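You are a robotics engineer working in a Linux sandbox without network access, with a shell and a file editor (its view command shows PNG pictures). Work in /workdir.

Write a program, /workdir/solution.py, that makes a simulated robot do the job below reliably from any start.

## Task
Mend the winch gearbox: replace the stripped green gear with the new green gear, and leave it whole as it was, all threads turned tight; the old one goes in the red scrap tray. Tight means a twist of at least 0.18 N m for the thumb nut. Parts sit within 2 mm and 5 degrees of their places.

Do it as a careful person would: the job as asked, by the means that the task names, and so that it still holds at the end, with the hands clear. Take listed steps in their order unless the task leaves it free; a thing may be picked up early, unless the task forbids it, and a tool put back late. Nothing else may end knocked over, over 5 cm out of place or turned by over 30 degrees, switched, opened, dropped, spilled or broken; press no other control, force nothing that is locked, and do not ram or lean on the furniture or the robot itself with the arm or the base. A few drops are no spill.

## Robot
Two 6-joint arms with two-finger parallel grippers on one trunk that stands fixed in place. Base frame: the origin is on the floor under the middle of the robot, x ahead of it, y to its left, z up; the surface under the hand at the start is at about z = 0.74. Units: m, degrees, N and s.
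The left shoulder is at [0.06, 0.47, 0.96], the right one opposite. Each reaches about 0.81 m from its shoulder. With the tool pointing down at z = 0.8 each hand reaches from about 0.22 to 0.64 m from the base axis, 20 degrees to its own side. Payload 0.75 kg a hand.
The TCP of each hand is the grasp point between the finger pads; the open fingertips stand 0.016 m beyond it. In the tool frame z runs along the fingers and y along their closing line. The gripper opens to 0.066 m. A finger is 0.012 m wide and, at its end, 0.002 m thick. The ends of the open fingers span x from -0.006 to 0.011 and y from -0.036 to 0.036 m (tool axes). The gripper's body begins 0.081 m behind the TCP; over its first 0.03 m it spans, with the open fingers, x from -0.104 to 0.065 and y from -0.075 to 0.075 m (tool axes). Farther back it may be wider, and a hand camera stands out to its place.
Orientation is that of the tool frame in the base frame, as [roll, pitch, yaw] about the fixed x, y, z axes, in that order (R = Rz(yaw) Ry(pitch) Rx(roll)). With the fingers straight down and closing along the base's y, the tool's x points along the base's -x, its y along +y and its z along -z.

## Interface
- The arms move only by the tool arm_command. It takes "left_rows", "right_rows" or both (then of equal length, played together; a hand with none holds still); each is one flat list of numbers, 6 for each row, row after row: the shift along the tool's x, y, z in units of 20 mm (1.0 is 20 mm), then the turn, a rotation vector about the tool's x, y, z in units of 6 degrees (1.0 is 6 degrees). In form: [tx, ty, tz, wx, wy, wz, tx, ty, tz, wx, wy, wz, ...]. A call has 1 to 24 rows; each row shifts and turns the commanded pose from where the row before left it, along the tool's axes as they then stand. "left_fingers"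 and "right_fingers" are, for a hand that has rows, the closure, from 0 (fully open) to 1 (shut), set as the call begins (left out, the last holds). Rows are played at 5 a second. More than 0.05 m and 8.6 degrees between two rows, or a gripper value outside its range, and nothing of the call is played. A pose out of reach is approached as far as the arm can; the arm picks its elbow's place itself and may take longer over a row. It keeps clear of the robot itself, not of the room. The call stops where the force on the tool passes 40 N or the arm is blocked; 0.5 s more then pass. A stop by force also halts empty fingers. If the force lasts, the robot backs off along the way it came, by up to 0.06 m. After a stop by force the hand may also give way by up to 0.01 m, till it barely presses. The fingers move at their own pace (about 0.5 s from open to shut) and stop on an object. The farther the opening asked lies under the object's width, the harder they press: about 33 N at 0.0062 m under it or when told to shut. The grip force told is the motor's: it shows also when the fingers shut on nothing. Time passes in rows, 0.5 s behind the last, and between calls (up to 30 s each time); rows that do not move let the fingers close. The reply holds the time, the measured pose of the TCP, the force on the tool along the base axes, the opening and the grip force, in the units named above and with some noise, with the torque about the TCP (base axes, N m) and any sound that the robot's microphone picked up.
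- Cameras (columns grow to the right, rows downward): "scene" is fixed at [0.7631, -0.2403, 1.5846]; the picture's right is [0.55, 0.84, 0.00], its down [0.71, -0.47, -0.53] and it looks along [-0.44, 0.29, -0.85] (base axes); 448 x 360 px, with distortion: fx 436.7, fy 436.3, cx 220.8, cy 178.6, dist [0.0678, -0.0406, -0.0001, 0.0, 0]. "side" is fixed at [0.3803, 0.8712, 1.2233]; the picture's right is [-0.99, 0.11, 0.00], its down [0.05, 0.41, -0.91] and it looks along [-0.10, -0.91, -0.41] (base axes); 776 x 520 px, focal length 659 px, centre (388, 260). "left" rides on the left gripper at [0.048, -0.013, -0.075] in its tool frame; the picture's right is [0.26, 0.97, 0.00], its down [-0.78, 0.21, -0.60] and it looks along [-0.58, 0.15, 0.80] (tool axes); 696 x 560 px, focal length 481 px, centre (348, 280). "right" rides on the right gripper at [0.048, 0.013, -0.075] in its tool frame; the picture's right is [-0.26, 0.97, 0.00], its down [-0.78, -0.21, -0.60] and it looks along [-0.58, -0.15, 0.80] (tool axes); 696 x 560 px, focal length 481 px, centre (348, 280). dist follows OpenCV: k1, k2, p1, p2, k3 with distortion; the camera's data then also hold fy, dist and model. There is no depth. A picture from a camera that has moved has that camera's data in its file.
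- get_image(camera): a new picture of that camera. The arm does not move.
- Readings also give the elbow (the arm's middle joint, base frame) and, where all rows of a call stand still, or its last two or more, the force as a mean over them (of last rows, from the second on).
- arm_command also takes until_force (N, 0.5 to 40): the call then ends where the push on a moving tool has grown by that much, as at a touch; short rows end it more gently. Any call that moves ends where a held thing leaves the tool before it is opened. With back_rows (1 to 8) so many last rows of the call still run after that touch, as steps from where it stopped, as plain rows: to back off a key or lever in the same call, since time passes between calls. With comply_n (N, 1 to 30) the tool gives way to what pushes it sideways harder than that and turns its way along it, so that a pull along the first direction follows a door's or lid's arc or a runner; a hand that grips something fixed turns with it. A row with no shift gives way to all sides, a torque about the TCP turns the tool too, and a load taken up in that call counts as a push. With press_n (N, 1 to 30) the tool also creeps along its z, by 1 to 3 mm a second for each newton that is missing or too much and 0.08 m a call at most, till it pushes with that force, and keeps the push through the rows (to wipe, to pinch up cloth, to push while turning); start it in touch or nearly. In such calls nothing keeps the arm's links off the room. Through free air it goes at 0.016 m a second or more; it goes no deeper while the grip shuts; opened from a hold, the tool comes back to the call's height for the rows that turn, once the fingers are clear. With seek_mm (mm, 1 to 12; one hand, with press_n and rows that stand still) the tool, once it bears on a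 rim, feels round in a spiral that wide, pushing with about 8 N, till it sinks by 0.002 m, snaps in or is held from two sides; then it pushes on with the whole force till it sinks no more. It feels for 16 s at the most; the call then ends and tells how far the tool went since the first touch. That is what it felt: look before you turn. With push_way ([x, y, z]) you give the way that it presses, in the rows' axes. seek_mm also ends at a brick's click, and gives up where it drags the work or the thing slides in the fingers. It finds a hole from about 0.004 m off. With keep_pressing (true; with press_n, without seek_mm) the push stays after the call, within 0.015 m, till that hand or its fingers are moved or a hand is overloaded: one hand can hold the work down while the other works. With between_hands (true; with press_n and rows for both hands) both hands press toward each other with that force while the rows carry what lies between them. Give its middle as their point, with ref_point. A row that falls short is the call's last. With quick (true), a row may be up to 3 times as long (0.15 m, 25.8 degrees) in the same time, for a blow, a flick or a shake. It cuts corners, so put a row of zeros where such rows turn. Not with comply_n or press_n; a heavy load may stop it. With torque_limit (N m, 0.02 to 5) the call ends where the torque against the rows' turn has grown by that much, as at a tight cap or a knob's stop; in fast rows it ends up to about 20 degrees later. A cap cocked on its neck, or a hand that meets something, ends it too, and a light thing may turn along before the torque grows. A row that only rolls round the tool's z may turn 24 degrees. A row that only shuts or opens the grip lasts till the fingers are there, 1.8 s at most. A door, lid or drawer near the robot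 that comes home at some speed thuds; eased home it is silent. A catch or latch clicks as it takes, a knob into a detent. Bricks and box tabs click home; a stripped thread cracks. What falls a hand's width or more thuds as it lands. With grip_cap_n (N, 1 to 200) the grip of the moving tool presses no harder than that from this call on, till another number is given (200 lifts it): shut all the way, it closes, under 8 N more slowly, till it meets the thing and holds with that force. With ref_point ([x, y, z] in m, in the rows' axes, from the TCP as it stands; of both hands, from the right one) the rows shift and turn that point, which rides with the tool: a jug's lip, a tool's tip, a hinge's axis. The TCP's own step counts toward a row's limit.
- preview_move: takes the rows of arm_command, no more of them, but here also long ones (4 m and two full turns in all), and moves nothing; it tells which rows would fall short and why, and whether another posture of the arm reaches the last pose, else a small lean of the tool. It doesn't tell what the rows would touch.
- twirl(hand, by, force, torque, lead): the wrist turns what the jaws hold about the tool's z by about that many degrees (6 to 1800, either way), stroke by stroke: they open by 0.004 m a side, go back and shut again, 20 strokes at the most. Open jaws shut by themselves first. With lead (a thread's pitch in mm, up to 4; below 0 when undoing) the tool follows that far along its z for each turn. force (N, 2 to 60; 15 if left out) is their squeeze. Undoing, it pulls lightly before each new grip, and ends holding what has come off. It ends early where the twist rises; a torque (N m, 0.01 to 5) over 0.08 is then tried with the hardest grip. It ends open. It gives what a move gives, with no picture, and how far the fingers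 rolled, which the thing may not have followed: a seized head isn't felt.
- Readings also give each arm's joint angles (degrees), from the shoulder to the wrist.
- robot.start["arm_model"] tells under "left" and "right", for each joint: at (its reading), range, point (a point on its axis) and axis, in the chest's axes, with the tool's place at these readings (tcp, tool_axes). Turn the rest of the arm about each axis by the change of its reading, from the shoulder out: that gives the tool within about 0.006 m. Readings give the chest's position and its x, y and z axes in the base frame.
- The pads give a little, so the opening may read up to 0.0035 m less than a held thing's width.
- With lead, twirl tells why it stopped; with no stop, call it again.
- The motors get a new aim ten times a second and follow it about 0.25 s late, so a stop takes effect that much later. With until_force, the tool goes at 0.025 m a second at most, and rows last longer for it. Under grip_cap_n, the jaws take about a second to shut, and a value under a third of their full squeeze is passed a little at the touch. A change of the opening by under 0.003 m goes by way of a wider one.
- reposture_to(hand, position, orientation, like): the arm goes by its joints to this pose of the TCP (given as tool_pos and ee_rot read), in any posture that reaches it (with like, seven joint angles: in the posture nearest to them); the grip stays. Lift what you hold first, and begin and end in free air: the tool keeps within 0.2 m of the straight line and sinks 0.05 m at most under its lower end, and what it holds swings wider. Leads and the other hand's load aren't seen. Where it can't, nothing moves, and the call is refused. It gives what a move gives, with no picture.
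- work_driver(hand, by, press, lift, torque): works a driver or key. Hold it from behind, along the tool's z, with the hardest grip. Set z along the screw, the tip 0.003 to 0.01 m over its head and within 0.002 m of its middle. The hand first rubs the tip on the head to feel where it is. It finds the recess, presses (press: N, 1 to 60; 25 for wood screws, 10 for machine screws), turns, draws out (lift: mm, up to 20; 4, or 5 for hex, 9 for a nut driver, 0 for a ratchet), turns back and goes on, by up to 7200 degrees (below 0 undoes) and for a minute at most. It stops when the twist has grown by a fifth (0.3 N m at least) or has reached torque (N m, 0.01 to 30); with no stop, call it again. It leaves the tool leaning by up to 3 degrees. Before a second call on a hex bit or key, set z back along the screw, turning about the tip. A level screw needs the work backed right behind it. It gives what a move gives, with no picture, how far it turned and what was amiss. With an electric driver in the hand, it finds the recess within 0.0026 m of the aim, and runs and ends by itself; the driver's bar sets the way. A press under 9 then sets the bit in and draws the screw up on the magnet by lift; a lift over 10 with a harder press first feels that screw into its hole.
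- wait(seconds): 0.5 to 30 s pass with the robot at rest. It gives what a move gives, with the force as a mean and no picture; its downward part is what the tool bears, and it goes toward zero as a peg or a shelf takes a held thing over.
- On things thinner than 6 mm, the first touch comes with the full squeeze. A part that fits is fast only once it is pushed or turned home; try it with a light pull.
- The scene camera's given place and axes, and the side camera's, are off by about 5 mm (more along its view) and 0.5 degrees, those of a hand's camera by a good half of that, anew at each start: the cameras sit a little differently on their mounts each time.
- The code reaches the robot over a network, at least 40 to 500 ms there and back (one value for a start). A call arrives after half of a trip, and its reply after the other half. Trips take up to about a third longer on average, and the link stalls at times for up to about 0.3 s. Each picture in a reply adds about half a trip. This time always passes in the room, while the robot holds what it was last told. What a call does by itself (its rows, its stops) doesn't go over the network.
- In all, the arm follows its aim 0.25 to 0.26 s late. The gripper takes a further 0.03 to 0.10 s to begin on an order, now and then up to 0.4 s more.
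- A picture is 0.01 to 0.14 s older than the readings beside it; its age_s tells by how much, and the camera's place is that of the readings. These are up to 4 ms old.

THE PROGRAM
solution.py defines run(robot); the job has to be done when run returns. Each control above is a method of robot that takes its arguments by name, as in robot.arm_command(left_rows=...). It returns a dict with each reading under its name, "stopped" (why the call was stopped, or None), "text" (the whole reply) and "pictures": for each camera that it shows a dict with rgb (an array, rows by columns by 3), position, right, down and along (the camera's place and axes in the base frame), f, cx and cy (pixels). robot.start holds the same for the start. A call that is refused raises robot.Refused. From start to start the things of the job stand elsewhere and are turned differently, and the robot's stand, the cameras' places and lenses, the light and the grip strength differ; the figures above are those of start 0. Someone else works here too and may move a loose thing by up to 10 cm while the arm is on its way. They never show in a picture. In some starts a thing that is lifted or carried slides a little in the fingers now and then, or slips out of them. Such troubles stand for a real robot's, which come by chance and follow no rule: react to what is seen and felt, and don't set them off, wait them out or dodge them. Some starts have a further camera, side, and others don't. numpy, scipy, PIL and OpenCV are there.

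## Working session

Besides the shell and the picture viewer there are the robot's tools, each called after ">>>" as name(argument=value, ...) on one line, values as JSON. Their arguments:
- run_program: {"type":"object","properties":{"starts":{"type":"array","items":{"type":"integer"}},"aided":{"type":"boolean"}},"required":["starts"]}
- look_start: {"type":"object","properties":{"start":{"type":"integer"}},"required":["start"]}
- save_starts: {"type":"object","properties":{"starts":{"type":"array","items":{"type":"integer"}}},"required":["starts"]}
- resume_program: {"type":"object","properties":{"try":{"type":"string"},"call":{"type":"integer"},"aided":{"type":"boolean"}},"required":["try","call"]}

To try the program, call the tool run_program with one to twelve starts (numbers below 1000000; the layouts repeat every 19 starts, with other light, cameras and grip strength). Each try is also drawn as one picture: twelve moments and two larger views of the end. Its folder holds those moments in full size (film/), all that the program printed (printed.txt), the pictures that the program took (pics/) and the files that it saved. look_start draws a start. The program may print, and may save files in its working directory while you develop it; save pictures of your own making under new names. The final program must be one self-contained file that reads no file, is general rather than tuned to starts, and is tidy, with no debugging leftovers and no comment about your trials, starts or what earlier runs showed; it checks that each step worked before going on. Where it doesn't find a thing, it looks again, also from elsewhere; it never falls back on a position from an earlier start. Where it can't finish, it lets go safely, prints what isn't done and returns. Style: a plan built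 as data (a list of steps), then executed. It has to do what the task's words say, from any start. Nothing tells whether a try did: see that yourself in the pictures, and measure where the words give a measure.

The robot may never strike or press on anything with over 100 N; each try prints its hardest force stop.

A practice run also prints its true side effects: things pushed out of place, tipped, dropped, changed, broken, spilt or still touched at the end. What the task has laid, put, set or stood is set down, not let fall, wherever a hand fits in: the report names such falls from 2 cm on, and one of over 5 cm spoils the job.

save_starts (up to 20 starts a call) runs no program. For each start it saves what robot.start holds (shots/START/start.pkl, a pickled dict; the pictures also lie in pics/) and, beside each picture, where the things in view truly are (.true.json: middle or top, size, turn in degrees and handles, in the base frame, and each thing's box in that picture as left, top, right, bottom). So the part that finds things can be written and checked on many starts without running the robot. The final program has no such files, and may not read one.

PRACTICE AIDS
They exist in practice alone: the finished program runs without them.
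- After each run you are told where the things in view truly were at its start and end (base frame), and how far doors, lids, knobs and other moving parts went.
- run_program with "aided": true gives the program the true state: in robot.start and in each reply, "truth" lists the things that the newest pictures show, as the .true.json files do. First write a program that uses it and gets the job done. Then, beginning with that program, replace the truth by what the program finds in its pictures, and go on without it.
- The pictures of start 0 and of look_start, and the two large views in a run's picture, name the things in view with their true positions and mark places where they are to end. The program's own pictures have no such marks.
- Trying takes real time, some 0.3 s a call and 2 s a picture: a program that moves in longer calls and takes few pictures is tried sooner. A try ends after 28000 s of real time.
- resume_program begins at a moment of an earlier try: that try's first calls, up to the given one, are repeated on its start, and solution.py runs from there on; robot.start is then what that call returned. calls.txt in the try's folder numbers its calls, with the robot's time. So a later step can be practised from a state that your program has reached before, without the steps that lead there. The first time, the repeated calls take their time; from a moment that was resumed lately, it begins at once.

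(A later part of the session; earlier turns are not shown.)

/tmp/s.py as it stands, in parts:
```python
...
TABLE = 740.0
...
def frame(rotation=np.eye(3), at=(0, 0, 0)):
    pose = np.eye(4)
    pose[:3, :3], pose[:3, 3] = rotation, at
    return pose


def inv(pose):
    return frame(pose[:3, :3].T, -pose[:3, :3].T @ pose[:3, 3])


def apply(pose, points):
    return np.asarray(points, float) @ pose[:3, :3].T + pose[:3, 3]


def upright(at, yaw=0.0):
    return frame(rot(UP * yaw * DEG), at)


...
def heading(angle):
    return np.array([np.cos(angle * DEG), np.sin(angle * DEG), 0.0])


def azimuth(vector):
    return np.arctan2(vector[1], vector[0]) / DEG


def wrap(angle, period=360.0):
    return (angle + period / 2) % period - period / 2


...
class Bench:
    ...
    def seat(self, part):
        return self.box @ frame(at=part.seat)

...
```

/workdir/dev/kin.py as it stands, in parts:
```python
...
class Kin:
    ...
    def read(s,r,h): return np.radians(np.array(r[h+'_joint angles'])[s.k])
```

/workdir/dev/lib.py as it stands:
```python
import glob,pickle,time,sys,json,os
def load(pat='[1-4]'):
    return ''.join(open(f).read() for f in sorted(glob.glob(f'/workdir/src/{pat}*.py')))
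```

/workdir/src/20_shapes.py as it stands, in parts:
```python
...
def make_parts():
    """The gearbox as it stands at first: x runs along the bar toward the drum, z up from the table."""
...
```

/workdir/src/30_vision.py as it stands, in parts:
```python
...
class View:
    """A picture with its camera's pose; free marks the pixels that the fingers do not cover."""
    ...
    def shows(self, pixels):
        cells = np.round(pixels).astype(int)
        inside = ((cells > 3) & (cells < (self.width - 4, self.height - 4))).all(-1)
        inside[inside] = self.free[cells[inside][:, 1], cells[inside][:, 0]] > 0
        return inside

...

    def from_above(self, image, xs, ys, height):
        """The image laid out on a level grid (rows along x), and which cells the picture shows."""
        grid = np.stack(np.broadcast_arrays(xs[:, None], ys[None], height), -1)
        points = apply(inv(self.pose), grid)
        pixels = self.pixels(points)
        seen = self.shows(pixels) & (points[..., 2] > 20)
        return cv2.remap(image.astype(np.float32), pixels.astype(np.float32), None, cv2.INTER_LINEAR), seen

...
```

View /workdir/dev/m.png

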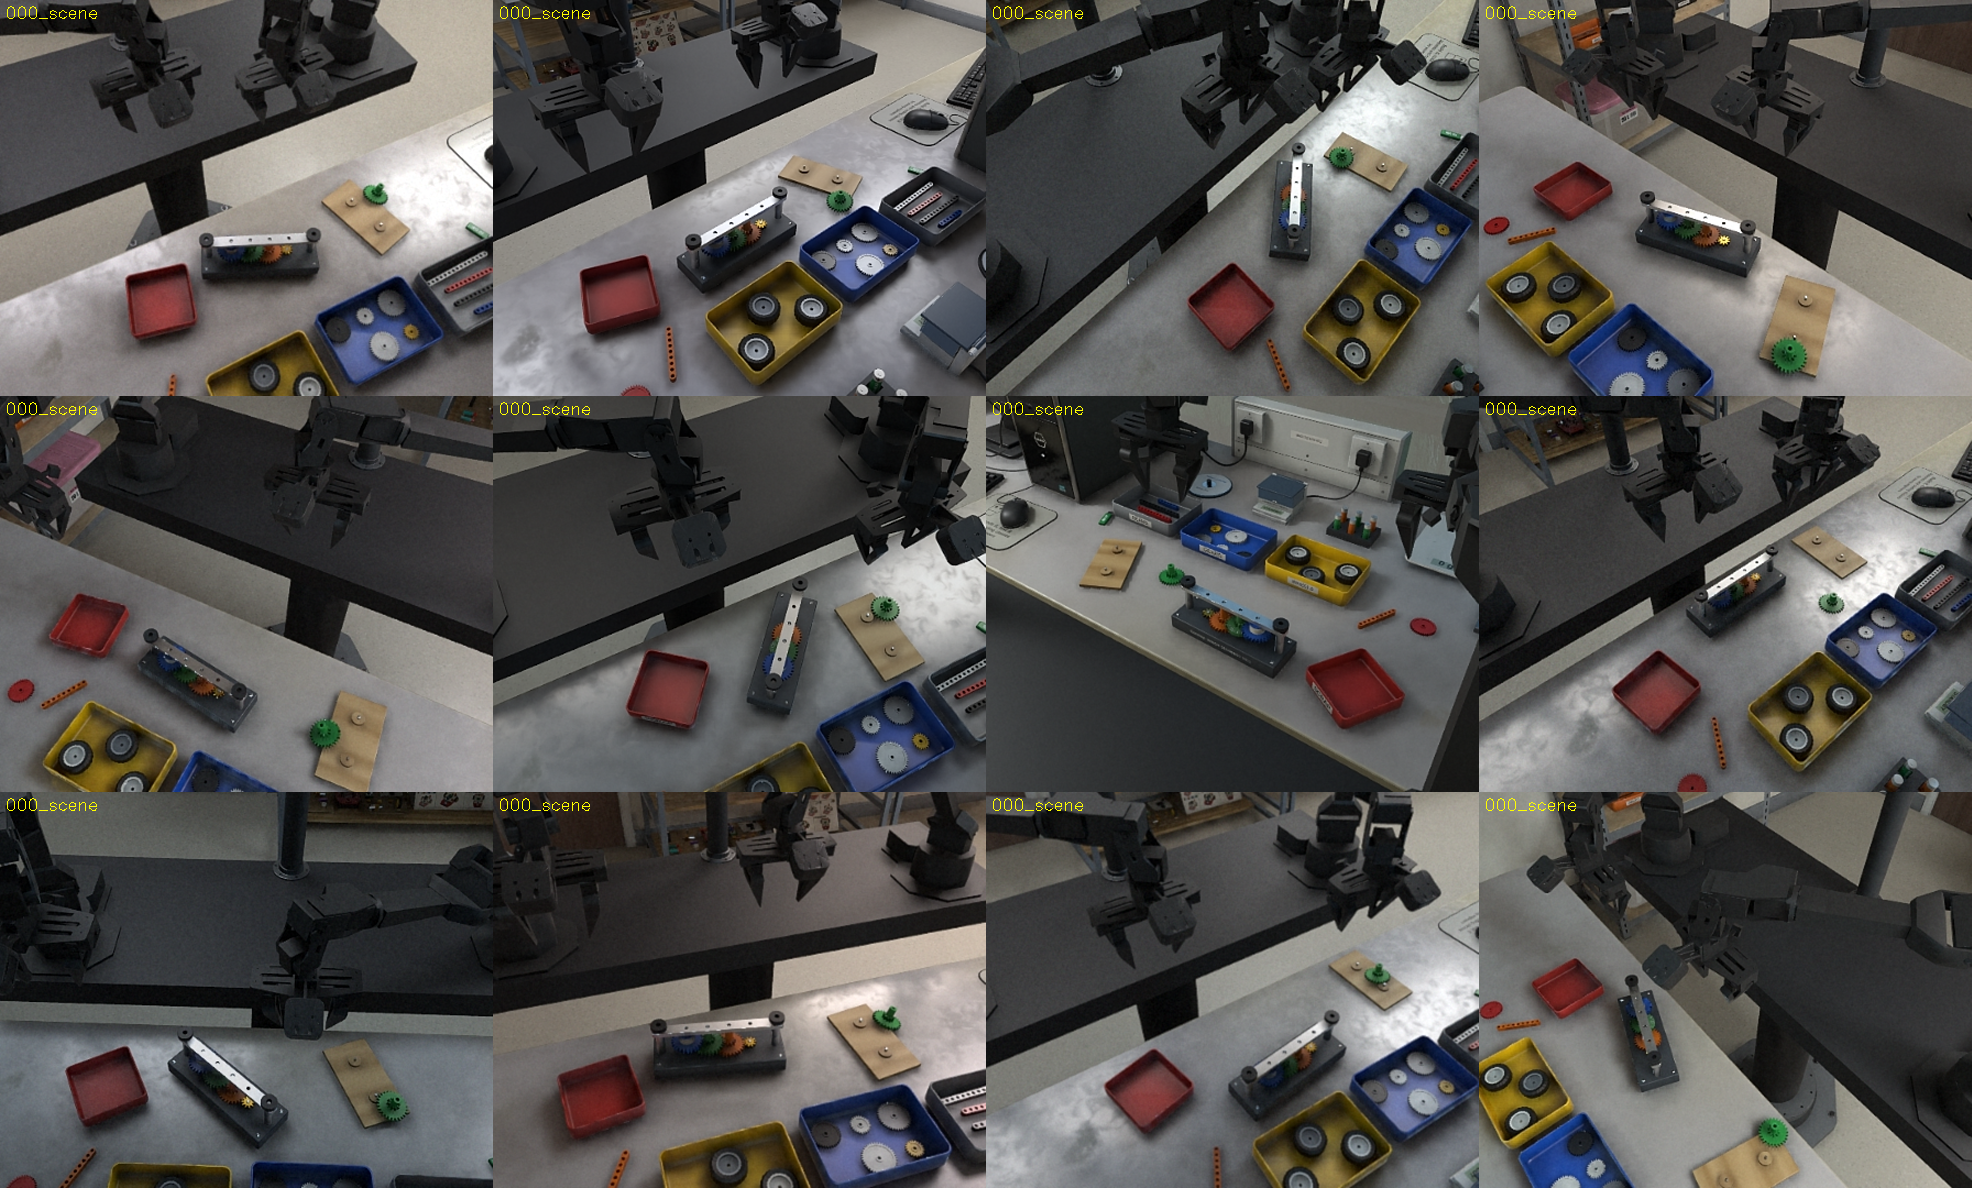

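```bash
cd /workdir && cat > src/35_find.py <<'EOF'


# ---------------------------------------------------------------- finding things anywhere in a picture

GRID_X, GRID_Y = np.arange(180.0, 700, 4), np.arange(-700.0, 700, 4)


def ring(x, radius, height, count=8):
    return [np.array([x, 0, height]) + radius * heading(angle) for angle in np.arange(count) * 360 / count]


def blobs(view, colour, height):
    """The patches of a colour on the table as (middle, area in mm2), the largest first."""
    laid, seen = view.from_above(view.colour(colour), GRID_X, GRID_Y, height)
    mask = cv2.morphologyEx(((laid > 0.4) & seen).astype(np.uint8), cv2.MORPH_CLOSE, np.ones((3, 3), np.uint8))
    _, _, sizes, middles = cv2.connectedComponentsWithStats(mask)
    found = [(np.array([GRID_X[0] + 4 * row, GRID_Y[0] + 4 * column, height]), 16.0 * size[4])
             for size, (column, row) in zip(sizes[1:], middles[1:])]
    return sorted(found, key=lambda blob: -blob[1])


def best_place(view, probes, anchors, reach, yaws):
    """The upright pose near an anchor that suits the probes best, and its score.

    A probe is (image, points, weight): the image is read where the points fall, and is neutral where they are unseen.
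    """
    def scores(places, yaws):
        total = np.zeros((len(yaws), len(places)))
        back = inv(view.pose)
        for image, points, weight in probes:
            turned = np.array([apply(upright((0, 0, 0), yaw), points) for yaw in yaws])
            pixels = view.pixels(apply(back, turned[:, None] + places[None, :, None]))
            cells = np.clip(np.round(pixels).astype(int), 0, (view.width - 1, view.height - 1))
            total += weight * np.where(view.shows(pixels), image[cells[..., 1], cells[..., 0]], 0.3).mean(2)
        return total

    best = (-np.inf, None)
    for anchor in anchors:
        place, around, span = np.r_[anchor[:2], TABLE], np.array(yaws, float), reach
        for turns in (np.arange(-6, 6.1, 1.5), np.arange(-2, 2.1, 0.5), None):
            steps = np.linspace(-span, span, 9)
            places = place + np.array([(x, y, 0) for x in steps for y in steps])
            total = scores(places, around)
            row, column = np.unravel_index(total.argmax(), total.shape)
            place, yaw, span = places[column], around[row], span / 3
            around = None if turns is None else yaw + turns
        best = max(best, (total.max(), upright(place, yaw)), key=lambda item: item[0])
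    return best


def find_gearbox(view, parts):
    """The gearbox's pose by its coloured gears on the dark case, or None."""
    def soft(mask):
        return cv2.GaussianBlur(mask.astype(np.float32), (0, 0), 1.2)

    gears = [("orange", -18, 42)] + [(part.colour, part.seat[0], part.seat[2] + 8) for part in parts
                                     if part.mounted and part.colour]
    probes = [(soft(view.colour(colour)), ring(x + 18, 21, height) + ring(x + 18, 12, height), 2 / len(gears))
              for colour, x, height in gears]
    dark = soft(view.dark())
    inside = [(x + 18, y, 30) for x in (-108, -90, -70, 90, 108) for y in (-33, -24, 24, 33)]
    outside = [(x + 18, y, 15) for x in (-105, -70, 0, 70, 105) for y in (-54, 54)]
    outside += [(x + 18, y, 15) for x in (-130, 130) for y in (-30, 0, 30)]
    probes += [(dark, inside, 1.0), (dark, outside, -0.7)]
    anchors = [middle for middle, area in blobs(view, "orange", TABLE + 48) if 150 < area < 6000][:6]
    score, pose = best_place(view, probes, anchors, 24, range(0, 360, 9))
    say("find gearbox", score)
    return pose @ frame(at=18 * X) if score > 1.0 else None


def find_tray(view):
    """The red scrap tray's pose, or None."""
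    red = cv2.GaussianBlur(view.colour("red").astype(np.float32), (0, 0), 1.5)

    def square(half, height):
        return [apply(upright((0, 0, 0), yaw), (half, along, height))
                for yaw in range(0, 360, 90) for along in (-42, -21, 0, 21, 42)]

    probes = [(red, square(55, 29) + square(52, 3) + square(30, 4), 1.0), (red, square(68, 15) + square(76, 15), -1.0)]
    anchors = [middle for middle, area in blobs(view, "red", TABLE + 15) if area > 3000][:3]
    score, pose = best_place(view, probes, anchors, 54, range(0, 90, 9))
    say("find tray", score)
    return pose if score > 0.3 else None
EOF
python3 - <<'EOF'
p='/workdir/src/30_vision.py'; s=open(p).read()
s=s.replace('''    def from_above(self''','''    def dark(self):
        """The pixels that are much darker than the table."""
        grey = self.smooth.mean(2)
        laid, seen = self.from_above(grey, np.arange(300.0, 520, 8), np.arange(-400.0, 400, 8), TABLE)
        return grey < 0.62 * np.percentile(laid[seen] if seen.any() else grey, 60)

    def from_above(self''')
open(p,'w').write(s)
EOF
cat >> dev/lib.py <<'EOF'
def truth(s):
    T={}
    for f in sorted(glob.glob(f'/workdir/shots/{s}/pics/*.true.json')):
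        d=json.load(open(f)); d=d if isinstance(d,list) else d.get('things',d)
        for t in d: T[t['name']]=t
    return T
EOF
cat > dev/f1.py <<'EOF'
import sys; sys.path.insert(0,'/workdir/dev')
from lib import *
exec(load())
np.set_printoptions(precision=0, suppress=True, linewidth=220)
last={}
def say(w,s): last[w]=s
for s in range(int(sys.argv[2]),int(sys.argv[3])):
    st=pickle.load(open(f'/workdir/shots/{s}/start.pkl','rb')); T=truth(s)
    v=View(st['pictures'][sys.argv[1]]); t0=time.time()
    p=find_gearbox(v,make_parts().values()); c=T['gearbox case']
    out='%2d box %.2f '%(s,last['find gearbox'])+('None' if p is None else '%s %.0f'%(p[:2,3]-1000*np.array(c['centre'][:2]),wrap(azimuth(p[:3,0])-c['yaw'])))
    p=find_tray(v); c=T['winch scrap']
    out+=' | tray %.2f '%last['find tray']+('None' if p is None else '%s %.0f'%(p[:2,3]-1000*np.array(c['top'][:2]),wrap(azimuth(p[:3,0])-c['yaw'],90)))
    g=1000*np.array(T['green gear']['centre'])
    out+=' | '+' '.join('%s %d'%((m-g)[:2],a) for m,a in blobs(v,'green',TABLE+20)[:4])
    print(out,'%.1fs'%(time.time()-t0))
EOF
OMP_NUM_THREADS=1 python3 dev/f1.py scene 0 38
```

```text
 0 box 1.74 [13. -6.] -4 | tray 0.92 [0. 3.] -0 | [ 4. -8.] 1840 [  19. -300.] 784 [165. 114.] 176 0.2s
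 1 box 1.70 [16. 20.] 2 | tray 0.58 [-0. -5.] -2 | [10. 16.] 2208 [ -34. -286.] 912 0.2s
 2 box 1.96 [5. 3.] 1 | tray 0.59 [-7. -3.] -0 | [-4. -2.] 2480 [ -22. -206.] 1664 0.2s
 3 box 1.96 [-6.  1.] 10 | tray 0.61 [-14.  -6.] 2 | [-15.  -3.] 2800 [-115. -297.] 1712 0.2s
 4 box 1.95 [16. 15.] 1 | tray 0.70 [ 1. 10.] -2 | [ 1. 13.] 2256 [   3. -272.] 944 0.2s
 5 box 0.85 None | tray 0.53 [-11.  -2.] -0 | [ -3. -16.] 1056 [  -6. -213.] 224 [124. 117.] 16 [136. 121.] 16 0.2s
 6 box 1.99 [-11.  -2.] -2 | tray 0.79 [-23.  -5.] 0 | [-8. -7.] 2224 [-117. -233.] 1312 0.2s
 7 box 1.76 [-6.  2.] -0 | tray 0.78 [8. 2.] 0 | [-4. -7.] 2784 [-128. -141.] 1120 [ 43. 288.] 1008 0.2s
 8 box 1.80 [17. -3.] 2 | tray 0.68 [4. 2.] -3 | [ 4. -5.] 2016 [ -29. -312.] 1024 [101. 140.] 32 0.2s
 9 box 1.67 [17.  0.] -5 | tray 0.83 [0. 3.] 2 | [ 8. -4.] 1696 [  -6. -334.] 960 0.3s
10 box 1.33 [12. -6.] -2 | tray 0.72 [ 4. -6.] 1 | [ -5. -11.] 2352 [  83. -318.] 1072 0.2s
11 box 1.85 [ 1. -3.] 6 | tray 0.69 [-1. -5.] 2 | [-6.  0.] 2672 [  37. -324.] 1536 0.2s
12 box 1.86 [16.  8.] -6 | tray 0.72 [0. 9.] 2 | [9. 8.] 2976 [  12. -272.] 1344 0.2s
13 box 1.50 [ 15. -10.] 8 | tray 0.73 [ 1. -8.] -1 | [  3. -10.] 2176 [  12. -314.] 864 0.2s
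14 box 1.89 [17. -3.] -2 | tray 0.68 [ 4. -6.] 1 | [ 4. -8.] 2384 [   0. -206.] 1056 0.2s
15 box 2.13 [10.  8.] 4 | tray 0.64 [-19.   4.] -2 | [ 2. 12.] 2816 [  13. -167.] 1552 0.2s
16 box 1.13 [13.  3.] -4 | tray 0.76 [-3. -6.] -3 | [10. -1.] 2160 [ -32. -345.] 448 [125.  54.] 448 0.2s
17 box 1.37 [ 10. -23.] -4 | tray 0.79 [ -2. -10.] -0 | [ -5. -13.] 1664 [-159. -257.] 1312 [ 20. 154.] 160 0.2s
18 box 1.78 [11.  2.] -4 | tray 0.60 [ 1. -3.] -2 | [15. -9.] 2048 [  41. -195.] 1328 0.2s
19 box 1.71 [13. -6.] -6 | tray 0.88 [-2. -3.] -1 | [ 5. -6.] 1760 [  17. -311.] 912 [181. 124.] 64 [165. 118.] 32 0.3s
20 box 1.40 [ 3. -1.] -0 | tray 0.69 [-0. -4.] 0 | [-2. -6.] 2640 [ -49. -243.] 912 [ 33. 198.] 112 0.2s
21 box 0.98 None | tray 0.95 [  0. -11.] 0 | [  0. -14.] 2736 [149. 212.] 656 [ -10. -197.] 144 [  22. -181.] 128 0.2s
22 box 2.18 [ 5. -3.] -0 | tray 0.63 [-3. -8.] -4 | [-8. -4.] 2560 [ -93. -312.] 1808 0.2s
23 box 1.88 [28.  7.] 7 | tray 0.86 [15.  6.] 2 | [10.  6.] 2096 [  32. -274.] 1072 0.2s
24 box 1.49 [ 11. -14.] 1 | tray 0.82 [  1. -12.] 1 | [  6. -20.] 1648 [   7. -223.] 400 [123. 119.] 80 [ -14. -255.] 64 0.2s
25 box 1.97 [-10.   4.] 0 | tray 0.79 [ 4. -0.] 0 | [-16.  -8.] 2656 [ -69. -204.] 1376 [ 64. 260.] 912 0.2s
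26 box 1.53 [-0. 15.] -0 | tray 0.78 [-9. 11.] 2 | [-166. -130.] 896 [-8.  8.] 768 0.2s
27 box 1.55 [12. -1.] 7 | tray 0.65 [-3.  1.] -2 | [-3. -1.] 2448 [ -40. -314.] 768 0.2s
28 box 1.78 [7. 6.] 5 | tray 0.81 [-1.  4.] 0 | [6. 1.] 2016 [ -28. -336.] 1376 0.2s
29 box 1.43 [16.  6.] -6 | tray 0.74 [1. 6.] 1 | [4. 2.] 2144 [ 100. -307.] 784 0.2s
30 box 1.56 [13.  5.] -0 | tray 0.72 [8. 2.] -0 | [12.  3.] 2256 [  86. -360.] 656 [  51. -345.] 272 0.2s
31 box 1.49 [17. -3.] -5 | tray 0.85 [ 4. -0.] 1 | [10. -8.] 2304 [  34. -281.] 928 [168. 181.] 16 0.2s
32 box 1.06 [15. 10.] 22 | tray 0.53 [12. 30.] 6 | [4. 1.] 1856 [  36. -258.] 928 [141. 147.] 704 0.2s
33 box 2.03 [ 7. 15.] 8 | tray 0.46 [-3.  8.] 1 | [-3.  9.] 2496 [ -22. -197.] 1552 0.2s
34 box 1.46 [ 7. -5.] -2 | tray 0.75 [-1. -9.] 2 | [ 0. -6.] 2352 [  40. -203.] 544 [   6. -183.] 80 [  16. -170.] 32 0.2s
35 box 1.41 [21. -5.] 10 | tray 0.84 [2. 2.] -1 | [9. 1.] 2176 [ -37. -334.] 736 0.3s
36 box 2.10 [ 13. -10.] 2 | tray 0.81 [  4. -10.] -0 | [  7. -10.] 2464 [-154. -278.] 1248 [ 33. 159.] 48 0.2s
37 box 1.42 [20. -3.] -3 | tray 0.66 [ 7. -3.] 0 | [ 21. -13.] 1584 [  57. -187.] 1216 0.2s
```

```bash
cd /workdir && ls -la . src dev && wc -l src/*.py dev/*.py && cat src/10_base.py src/20_shapes.py
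```

```text
.:
total 92
drwxr-xr-x  8 agent agent  4096 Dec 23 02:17 .
drwxr-xr-x 22 root  root   4096 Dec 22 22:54 ..
drwxr-xr-x  2 agent agent  4096 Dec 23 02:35 dev
drwxr-xr-x  2 agent agent  4096 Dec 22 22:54 pics
drwxr-xr-x 25 agent agent  4096 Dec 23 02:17 runs
drwxr-xr-x 40 agent agent  4096 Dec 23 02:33 shots
-rw-r--r--  1 agent agent 60404 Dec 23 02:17 solution.py
drwxr-xr-x  2 agent agent  4096 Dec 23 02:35 src
drwxr-xr-x  3 agent agent  4096 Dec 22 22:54 start0

dev:
total 6216
drwxr-xr-x 2 agent agent    4096 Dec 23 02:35 .
drwxr-xr-x 8 agent agent    4096 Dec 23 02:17 ..
-rw-r--r-- 1 agent agent     522 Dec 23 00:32 a1.py
-rw-r--r-- 1 agent agent    1362 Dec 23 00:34 a2.py
-rw-r--r-- 1 agent agent     998 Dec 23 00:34 a3.py
-rw-r--r-- 1 agent agent    1773 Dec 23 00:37 a4.py
-rw-r--r-- 1 agent agent     471 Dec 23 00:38 a5.py
-rw-r--r-- 1 agent agent     411 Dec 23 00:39 a6.py
-rw-r--r-- 1 agent agent    1394 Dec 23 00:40 a7.py
-rw-r--r-- 1 agent agent    3616 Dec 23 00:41 a8.py
-rw-r--r-- 1 agent agent    1361 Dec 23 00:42 a9.py
-rwxr-xr-x 1 agent agent     247 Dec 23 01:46 build.sh
-rw-r--r-- 1 agent agent     903 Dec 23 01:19 common.py
-rw-r--r-- 1 agent agent     628 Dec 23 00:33 crop.py
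-rw-r--r-- 1 agent agent    4392 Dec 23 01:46 debug.py
-rw-r--r-- 1 agent agent     524 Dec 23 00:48 draw.py
-rw-r--r-- 1 agent agent    1328 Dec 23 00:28 e2.py
-rw-r--r-- 1 agent agent     937 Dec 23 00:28 exp_head.py
-rw-r--r-- 1 agent agent     945 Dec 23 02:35 f1.py
-rw-r--r-- 1 agent agent  363240 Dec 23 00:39 fits.pkl
-rw-r--r-- 1 agent agent    1257 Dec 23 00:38 g.pkl
-rw-r--r-- 1 agent agent    2789 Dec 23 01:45 g1.py
-rw-r--r-- 1 agent agent     438 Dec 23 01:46 g2.py
-rw-r--r-- 1 agent agent    1976 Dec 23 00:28 kin.py
-rw-r--r-- 1 agent agent     370 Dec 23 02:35 lib.py
-rw-r--r-- 1 agent agent     890 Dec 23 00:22 list.py
-rw-r--r-- 1 agent agent 3598104 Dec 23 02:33 m.png
-rw-r--r-- 1 agent agent     561 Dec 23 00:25 m.py
-rw-r--r-- 1 agent agent 2186248 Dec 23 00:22 m1.png
-rw-r--r-- 1 agent agent     568 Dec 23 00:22 mont.py
-rw-r--r-- 1 agent agent    1045 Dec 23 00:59 plot.py
-rw-r--r-- 1 agent agent    2551 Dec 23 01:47 proto.py
-rw-r--r-- 1 agent agent    2950 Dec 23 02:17 proto2.py
-rw-r--r-- 1 agent agent    1364 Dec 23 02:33 r2.py
-rw-r--r-- 1 agent agent     666 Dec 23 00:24 reach.py
-rw-r--r-- 1 agent agent    1120 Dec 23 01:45 replay.py
-rw-r--r-- 1 agent agent     566 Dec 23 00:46 t1.py
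-rw-r--r-- 1 agent agent     857 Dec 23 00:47 t2.py
-rw-r--r-- 1 agent agent    1891 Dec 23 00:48 t3.py
-rw-r--r-- 1 agent agent     671 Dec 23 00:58 t4.py
-rw-r--r-- 1 agent agent     488 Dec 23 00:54 t5.py
-rw-r--r-- 1 agent agent    1091 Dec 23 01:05 t6.py
-rw-r--r-- 1 agent agent   10387 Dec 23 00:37 v0.py
-rw-r--r-- 1 agent agent    1441 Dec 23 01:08 x1.py
-rw-r--r-- 1 agent agent    1088 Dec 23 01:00 x2.py
-rw-r--r-- 1 agent agent    3184 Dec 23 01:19 x3.py
-rw-r--r-- 1 agent agent    2492 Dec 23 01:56 x4.py
-rw-r--r-- 1 agent agent    1684 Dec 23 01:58 x5.py
-rw-r--r-- 1 agent agent    1153 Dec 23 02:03 x6.py
-rw-r--r-- 1 agent agent    1859 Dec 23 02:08 x7.py
-rw-r--r-- 1 agent agent    1475 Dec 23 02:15 x8.py
-rw-r--r-- 1 agent agent    1642 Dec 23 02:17 x9.py

src:
total 76
drwxr-xr-x 2 agent agent  4096 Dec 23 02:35 .
drwxr-xr-x 8 agent agent  4096 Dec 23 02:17 ..
-rw-r--r-- 1 agent agent  2924 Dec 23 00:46 10_base.py
-rw-r--r-- 1 agent agent  8889 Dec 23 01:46 20_shapes.py
-rw-r--r-- 1 agent agent 16429 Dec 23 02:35 30_vision.py
-rw-r--r-- 1 agent agent  4264 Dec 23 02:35 35_find.py
-rw-r--r-- 1 agent agent 12735 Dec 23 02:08 40_arm.py
-rw-r--r-- 1 agent agent  7263 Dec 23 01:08 50_bench.py
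   112 src/10_base.py
   186 src/20_shapes.py
   279 src/30_vision.py
    83 src/35_find.py
   239 src/40_arm.py
   145 src/50_bench.py
    12 dev/a1.py
    25 dev/a2.py
    23 dev/a3.py
    31 dev/a4.py
     8 dev/a5.py
     8 dev/a6.py
    28 dev/a7.py
    57 dev/a8.py
    18 dev/a9.py
    24 dev/common.py
    11 dev/crop.py
   110 dev/debug.py
     8 dev/draw.py
    23 dev/e2.py
    17 dev/exp_head.py
    16 dev/f1.py
    42 dev/g1.py
     7 dev/g2.py
    41 dev/kin.py
     9 dev/lib.py
    11 dev/list.py
    10 dev/m.py
    10 dev/mont.py
    14 dev/plot.py
    46 dev/proto.py
    55 dev/proto2.py
    24 dev/r2.py
    12 dev/reach.py
    26 dev/replay.py
     9 dev/t1.py
    17 dev/t2.py
    32 dev/t3.py
    14 dev/t4.py
    11 dev/t5.py
    18 dev/t6.py
   155 dev/v0.py
    35 dev/x1.py
    33 dev/x2.py
    56 dev/x3.py
    40 dev/x4.py
    24 dev/x5.py
    17 dev/x6.py
    31 dev/x7.py
    26 dev/x8.py
    28 dev/x9.py
  2316 total
"""Mends the winch gearbox: swaps the stripped green gear for the new one.

Lengths are in mm and angles in degrees unless said otherwise; poses are 4 x 4 matrices.
The parts are found by fitting their known shapes to the hand cameras' pictures, and each
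picture of the gearbox also calibrates the arm that took it.
"""
import copy
import itertools

import cv2
import numpy as np
from scipy.optimize import minimize
from scipy.spatial.transform import Rotation

TABLE = 740.0
X, Y, UP = np.eye(3)
DEG = np.pi / 180


class Trouble(Exception):
    """A step did not work."""


# ---------------------------------------------------------------- poses

def rot(vector):
    return cv2.Rodrigues(np.asarray(vector, float))[0]


def rotvec(matrix):
    return Rotation.from_matrix(matrix).as_rotvec()


def frame(rotation=np.eye(3), at=(0, 0, 0)):
    pose = np.eye(4)
    pose[:3, :3], pose[:3, 3] = rotation, at
    return pose


def inv(pose):
    return frame(pose[:3, :3].T, -pose[:3, :3].T @ pose[:3, 3])


def apply(pose, points):
    return np.asarray(points, float) @ pose[:3, :3].T + pose[:3, 3]


def upright(at, yaw=0.0):
    return frame(rot(UP * yaw * DEG), at)


def shifted(pose, by):
    return frame(pose[:3, :3], pose[:3, 3] + by)


def twist(six, pivot):
    """The motion that turns about pivot by six[3:] (radians) and shifts by six[:3]."""
    turn = rot(six[3:])
    return frame(turn, pivot - turn @ pivot + six[:3])


def untwist(motion, pivot):
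    return np.r_[apply(motion, pivot) - pivot, rotvec(motion[:3, :3])]


def between(a, b, share):
    return twist(untwist(b @ inv(a), a[:3, 3]) * share, a[:3, 3]) @ a


def unit(vector):
    return vector / (np.linalg.norm(vector, axis=-1, keepdims=True) + 1e-12)


def heading(angle):
    return np.array([np.cos(angle * DEG), np.sin(angle * DEG), 0.0])


def azimuth(vector):
    return np.arctan2(vector[1], vector[0]) / DEG


def wrap(angle, period=360.0):
    return (angle + period / 2) % period - period / 2


def tilt(pose):
    return np.arccos(np.clip(pose[2, 2], -1, 1)) / DEG


def levelled(pose):
    """The pose with its z set straight up by the shortest turn."""
    turn = unit(np.cross(pose[:3, 2], UP)) * tilt(pose) * DEG
    return frame(rot(turn) @ pose[:3, :3], pose[:3, 3])


def hand_down(facing, lean=0.0):
    """Tool axes with the fingers down, the camera looking toward facing, and the tips leaning that way."""
    return rot(UP * facing * DEG) @ rot(-Y * lean * DEG) @ np.diag([-1.0, 1.0, -1.0])


def spread(shift, turn, axes=np.eye(3)):
    """Covariance of a twist from its deviations (mm, degrees) along the given axes."""
    both = np.kron(np.eye(2), axes)
    return both @ np.diag(np.r_[np.ones(3) * shift, np.ones(3) * turn * DEG] ** 2) @ both.T


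def lever(offset):
    """Carries a twist to a pivot that lies offset away."""
    carry = np.eye(6)
    carry[:3, 3:] = np.cross(np.eye(3), offset).T
    return carry


# ---------------------------------------------------------------- shapes

class Solid:
    """An upright prism, with points and outward normals round its outline."""
    hollow = False
    teeth = 0
    flanks = 0

    def __init__(self, centre, size, low, high, top=True, bottom=True):
        self.centre, self.size, self.low, self.high = np.array(centre, float), size, low, high
        self.top, self.bottom = top, bottom

    def span(self, points, eye):
        """The stretch of each ray from a point to the eye that lies between the end faces."""
        way = eye - points
        rise = np.where(np.abs(way[:, 2]) < 1e-9, 1e-9, way[:, 2])
        a, b = (self.low - points[:, 2]) / rise, (self.high - points[:, 2]) / rise
        return (np.maximum(np.minimum(a, b), 0), np.minimum(np.maximum(a, b), 1),
                points[:, :2] - self.centre, way[:, :2] + 1e-9)

    def edges(self, eye):
        """Rows of point, outward normal, tangent and weight for the edges that face the eye."""
        count = len(self.points)
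        front = ((eye[:2] - self.points) * self.normals).sum(1) > 0
        normals = np.c_[self.normals, np.zeros(count)]
        tangents = np.cross(UP, normals)
        rows = []
        for height, open_face, wanted in ((self.high, eye[2] > self.high, self.top),
                                          (self.low, eye[2] < self.low, self.bottom)):
            if self.hollow:
                weight = np.full(count, 1.0 * open_face)
            else:
                weight = np.where(front, 0.5, 1.0) if open_face else 1.0 * front
            rows.append(np.c_[self.points, np.full(count, height), normals, tangents, weight * wanted])
        away = eye[:2] - self.centre
        if self.flanks and np.linalg.norm(away) > 1.5 * self.size:
            for side in (-1, 1):
                normal = heading(azimuth(away) + side * np.arccos(self.size / np.linalg.norm(away)) / DEG)
                for share in (np.arange(self.flanks) + 0.5) / self.flanks:
                    height = self.low + share * (self.high - self.low)
                    rows.append(np.r_[self.centre + self.size * normal[:2], height, normal, UP, 1.0][None])
        return np.vstack(rows)

    def corners(self):
        return np.vstack([np.c_[self.points, np.full(len(self.points), z)] for z in (self.low, self.high)])


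class Round(Solid):
    def __init__(self, centre, radius, low, high, **edges):
        super().__init__(centre, radius, low, high, **edges)
        angles = np.linspace(0, 2 * np.pi, int(10 + 2.5 * radius), endpoint=False)
        self.normals = np.c_[np.cos(angles), np.sin(angles)]
        self.points = self.centre + radius * self.normals
        self.flanks = int((high - low) / 2.5)

    def hides(self, points, eye):
        first, last, start, way = self.span(points, eye)
        nearest = np.clip(-(start * way).sum(1) / (way * way).sum(1), first, last)
        return (last > first) & (np.linalg.norm(start + nearest[:, None] * way, axis=1) < self.size)


class Hole(Round):
    hollow = True

    def __init__(self, centre, radius, low, high):
        super().__init__(centre, radius, low - 0.3, high + 0.01)
        self.flanks = 0

    def hides(self, points, eye):
        return np.zeros(len(points), bool)


class Block(Solid):
    def __init__(self, half, low, high, **edges):
        super().__init__((0, 0), np.array(half, float), low, high, **edges)
        points, normals = [], []
        for normal in np.vstack([np.eye(2), -np.eye(2)]):
            along = np.abs(normal[::-1])
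            reach = along @ self.size - 3
            for offset in np.linspace(-reach, reach, int(reach / 1.8) + 2):
                points.append(normal * self.size + offset * along)
                normals.append(normal)
        self.points, self.normals = np.array(points), np.array(normals)

    def hides(self, points, eye):
        first, last, start, way = self.span(points, eye)
        a, b = (-self.size - start) / way, (self.size - start) / way
        return np.maximum(first, np.minimum(a, b).max(1)) < np.minimum(last, np.maximum(a, b).min(1))


class Toothed(Round):
    """A spur gear; phase is the angle of a tooth."""
    PROFILES = {26: ((23.5, 1.8), (26.0, 1.42), (27.9, 0.55)), 10: ((7.7, 1.35), (9.8, 1.55), (11.8, 0.6))}

    def __init__(self, centre, teeth, low, high, phase, worn=(0, 0)):
        super().__init__(centre, self.PROFILES[teeth][-1][0], low, high)
        self.teeth, self.worn, self.flanks = teeth, worn, 0
        self.set_phase(phase)

    def set_phase(self, phase):
        self.phase = phase
        radii, halves = np.array(self.PROFILES[self.teeth]).T
        radii, halves = np.r_[radii, radii[::-1]], np.r_[-halves, halves[::-1]]
        middles = wrap(phase + np.arange(self.teeth) * 360 / self.teeth)[:, None]
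        left = np.where((self.worn[0] < middles) & (middles < self.worn[1]), 0.2, 1.0)
        self.angles = (middles * DEG + np.arcsin(halves / radii)).ravel()
        self.radii = (radii[0] + (radii - radii[0]) * left).ravel()
        outline = np.c_[np.cos(self.angles), np.sin(self.angles)] * self.radii[:, None]
        sides = np.roll(outline, -1, 0) - outline
        self.points = self.centre + outline + sides / 2
        self.normals = unit(np.c_[sides[:, 1], -sides[:, 0]])

    def hides(self, points, eye):
        hit = super().hides(points, eye)
        if hit.any():
            first, last, start, way = self.span(points[hit], eye)
            shares = first[:, None] + (last - first)[:, None] * np.linspace(0, 1, 10)
            path = start[:, None] + shares[..., None] * way[:, None]
            rim = np.interp(np.arctan2(path[..., 1], path[..., 0]), self.angles, self.radii, period=2 * np.pi)
            hit[hit] = (np.linalg.norm(path, axis=2) < rim).any(1)
        return hit


class Part:
    """A rigid thing. Its origin is the middle of its underside; seat is its place in the gearbox."""

    def __init__(self, name, solids, seat, width=0.0, bite=0.0, radius=0.0, colour=None):
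        self.name, self.solids, self.seat = name, solids, np.array(seat, float)
        self.width, self.bite, self.radius, self.colour = width, bite, radius, colour
        self.height = max(solid.high for solid in solids)
        self.pose = None
        self.mounted = True
        self.hand = None
        self.in_hand = None


AXLE_TOP, STUD_TOP = 83.4, 93.3
WHEEL_PHASE = 180 / 26


def make_parts():
    """The gearbox as it stands at first: x runs along the bar toward the drum, z up from the table."""
    mid = (0, 0)

    def pin(x, radius, low, high):
        return [Round((x, 0), radius, low, high - 0.8, top=False, bottom=False),
                Round((x, 0), radius - 0.5, high - 0.8, high, bottom=False)]

    case = [Block((114.5, 39.6), 6, 30.5, bottom=False),
            Toothed((-18, 0), 26, 34.5, 42, WHEEL_PHASE), Toothed((-18, 0), 10, 42, 50.8, 0),
            Round((-18, 0), 6.5, 50.8, 77), Toothed((-54, 0), 10, 35, 42, 0), Round((-54, 0), 3, 42, 44)]
    for end in (-1, 1):
        case += [Round((100 * end, 0), 7.5, 30.5, 78.2)] + pin(100 * end, 3.5, 78.2, STUD_TOP)
        case += [Round((104.5 * end, 29.8 * side), 3.1, 30.5, 33.3, bottom=False) for side in (-1, 1)]
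    for x, shoulder in ((18, 43.4), (54, 52.3)):
        case += [Round((x, 0), 6.2, 30.5, shoulder)] + pin(x, 2.6, shoulder, AXLE_TOP)
    case += pin(-18, 2.6, 77, AXLE_TOP)

    def green(worn):
        return [Toothed(mid, 26, 0.5, 8, WHEEL_PHASE, worn), Toothed(mid, 10, 8, 16.8, 0),
                Round(mid, 6.5, 16.8, 34), Hole(mid, 3.1, 0, 34)]

    def nut(name, x):
        return Part(name, [Round(mid, 13.5, 0.3, 12.1), Hole(mid, 4.2, 0, 12.1)], (x, 0, 86), 26.6, 7.5, 14)

    drum = [Toothed(mid, 26, 0.5, 8, WHEEL_PHASE), Round(mid, 13.9, 8, 23, top=False),
            Round(mid, 15, 23, 25), Hole(mid, 3.1, 0, 25)]
    bar = [Block((112, 10.05), 0.3, 8)] + [Hole((x, 0), 3.3, 0, 8) for x in (-54, -18, 18, 54)]
    bar += [Hole((x, 0), 3.95, 0, 8) for x in (-100, 100)]
    parts = [Part("case", case, (0, 0, 0)),
             nut("drum-end nut", 100), nut("motor-end nut", -100),
             Part("bridge bar", bar, (0, 0, 78), 20, 6.5, 113),
             Part("drum gear", drum, (54, 0, 52), 29, 11, 28, "blue"),
             Part("stripped gear", green((-150, -45)), (18, 0, 43), 13, 12, 28, "green"),
             Part("new gear", green((0, 0)), (18, 0, 43), 13, 12, 28, "green")]
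    parts[-1].mounted = False
    return {part.name: part for part in parts}


def finger_corners(side, opening):
    """Corners of a finger in the tool frame, at its tip and 46 mm behind: inner -x, inner +x, outer +x, outer -x."""
    tip = [(-1.6, 0, 16), (8.3, 0, 16), (8.3, 2.05, 16), (-1.6, 2.05, 16)]
    root = [(-18.2, 4.5, -30), (17.5, 4.5, -30), (17.5, 22.05, -30), (-18.2, 22.05, -30)]
    return (np.array([tip, root]) + Y * opening / 2) * (1, side, 1)
```

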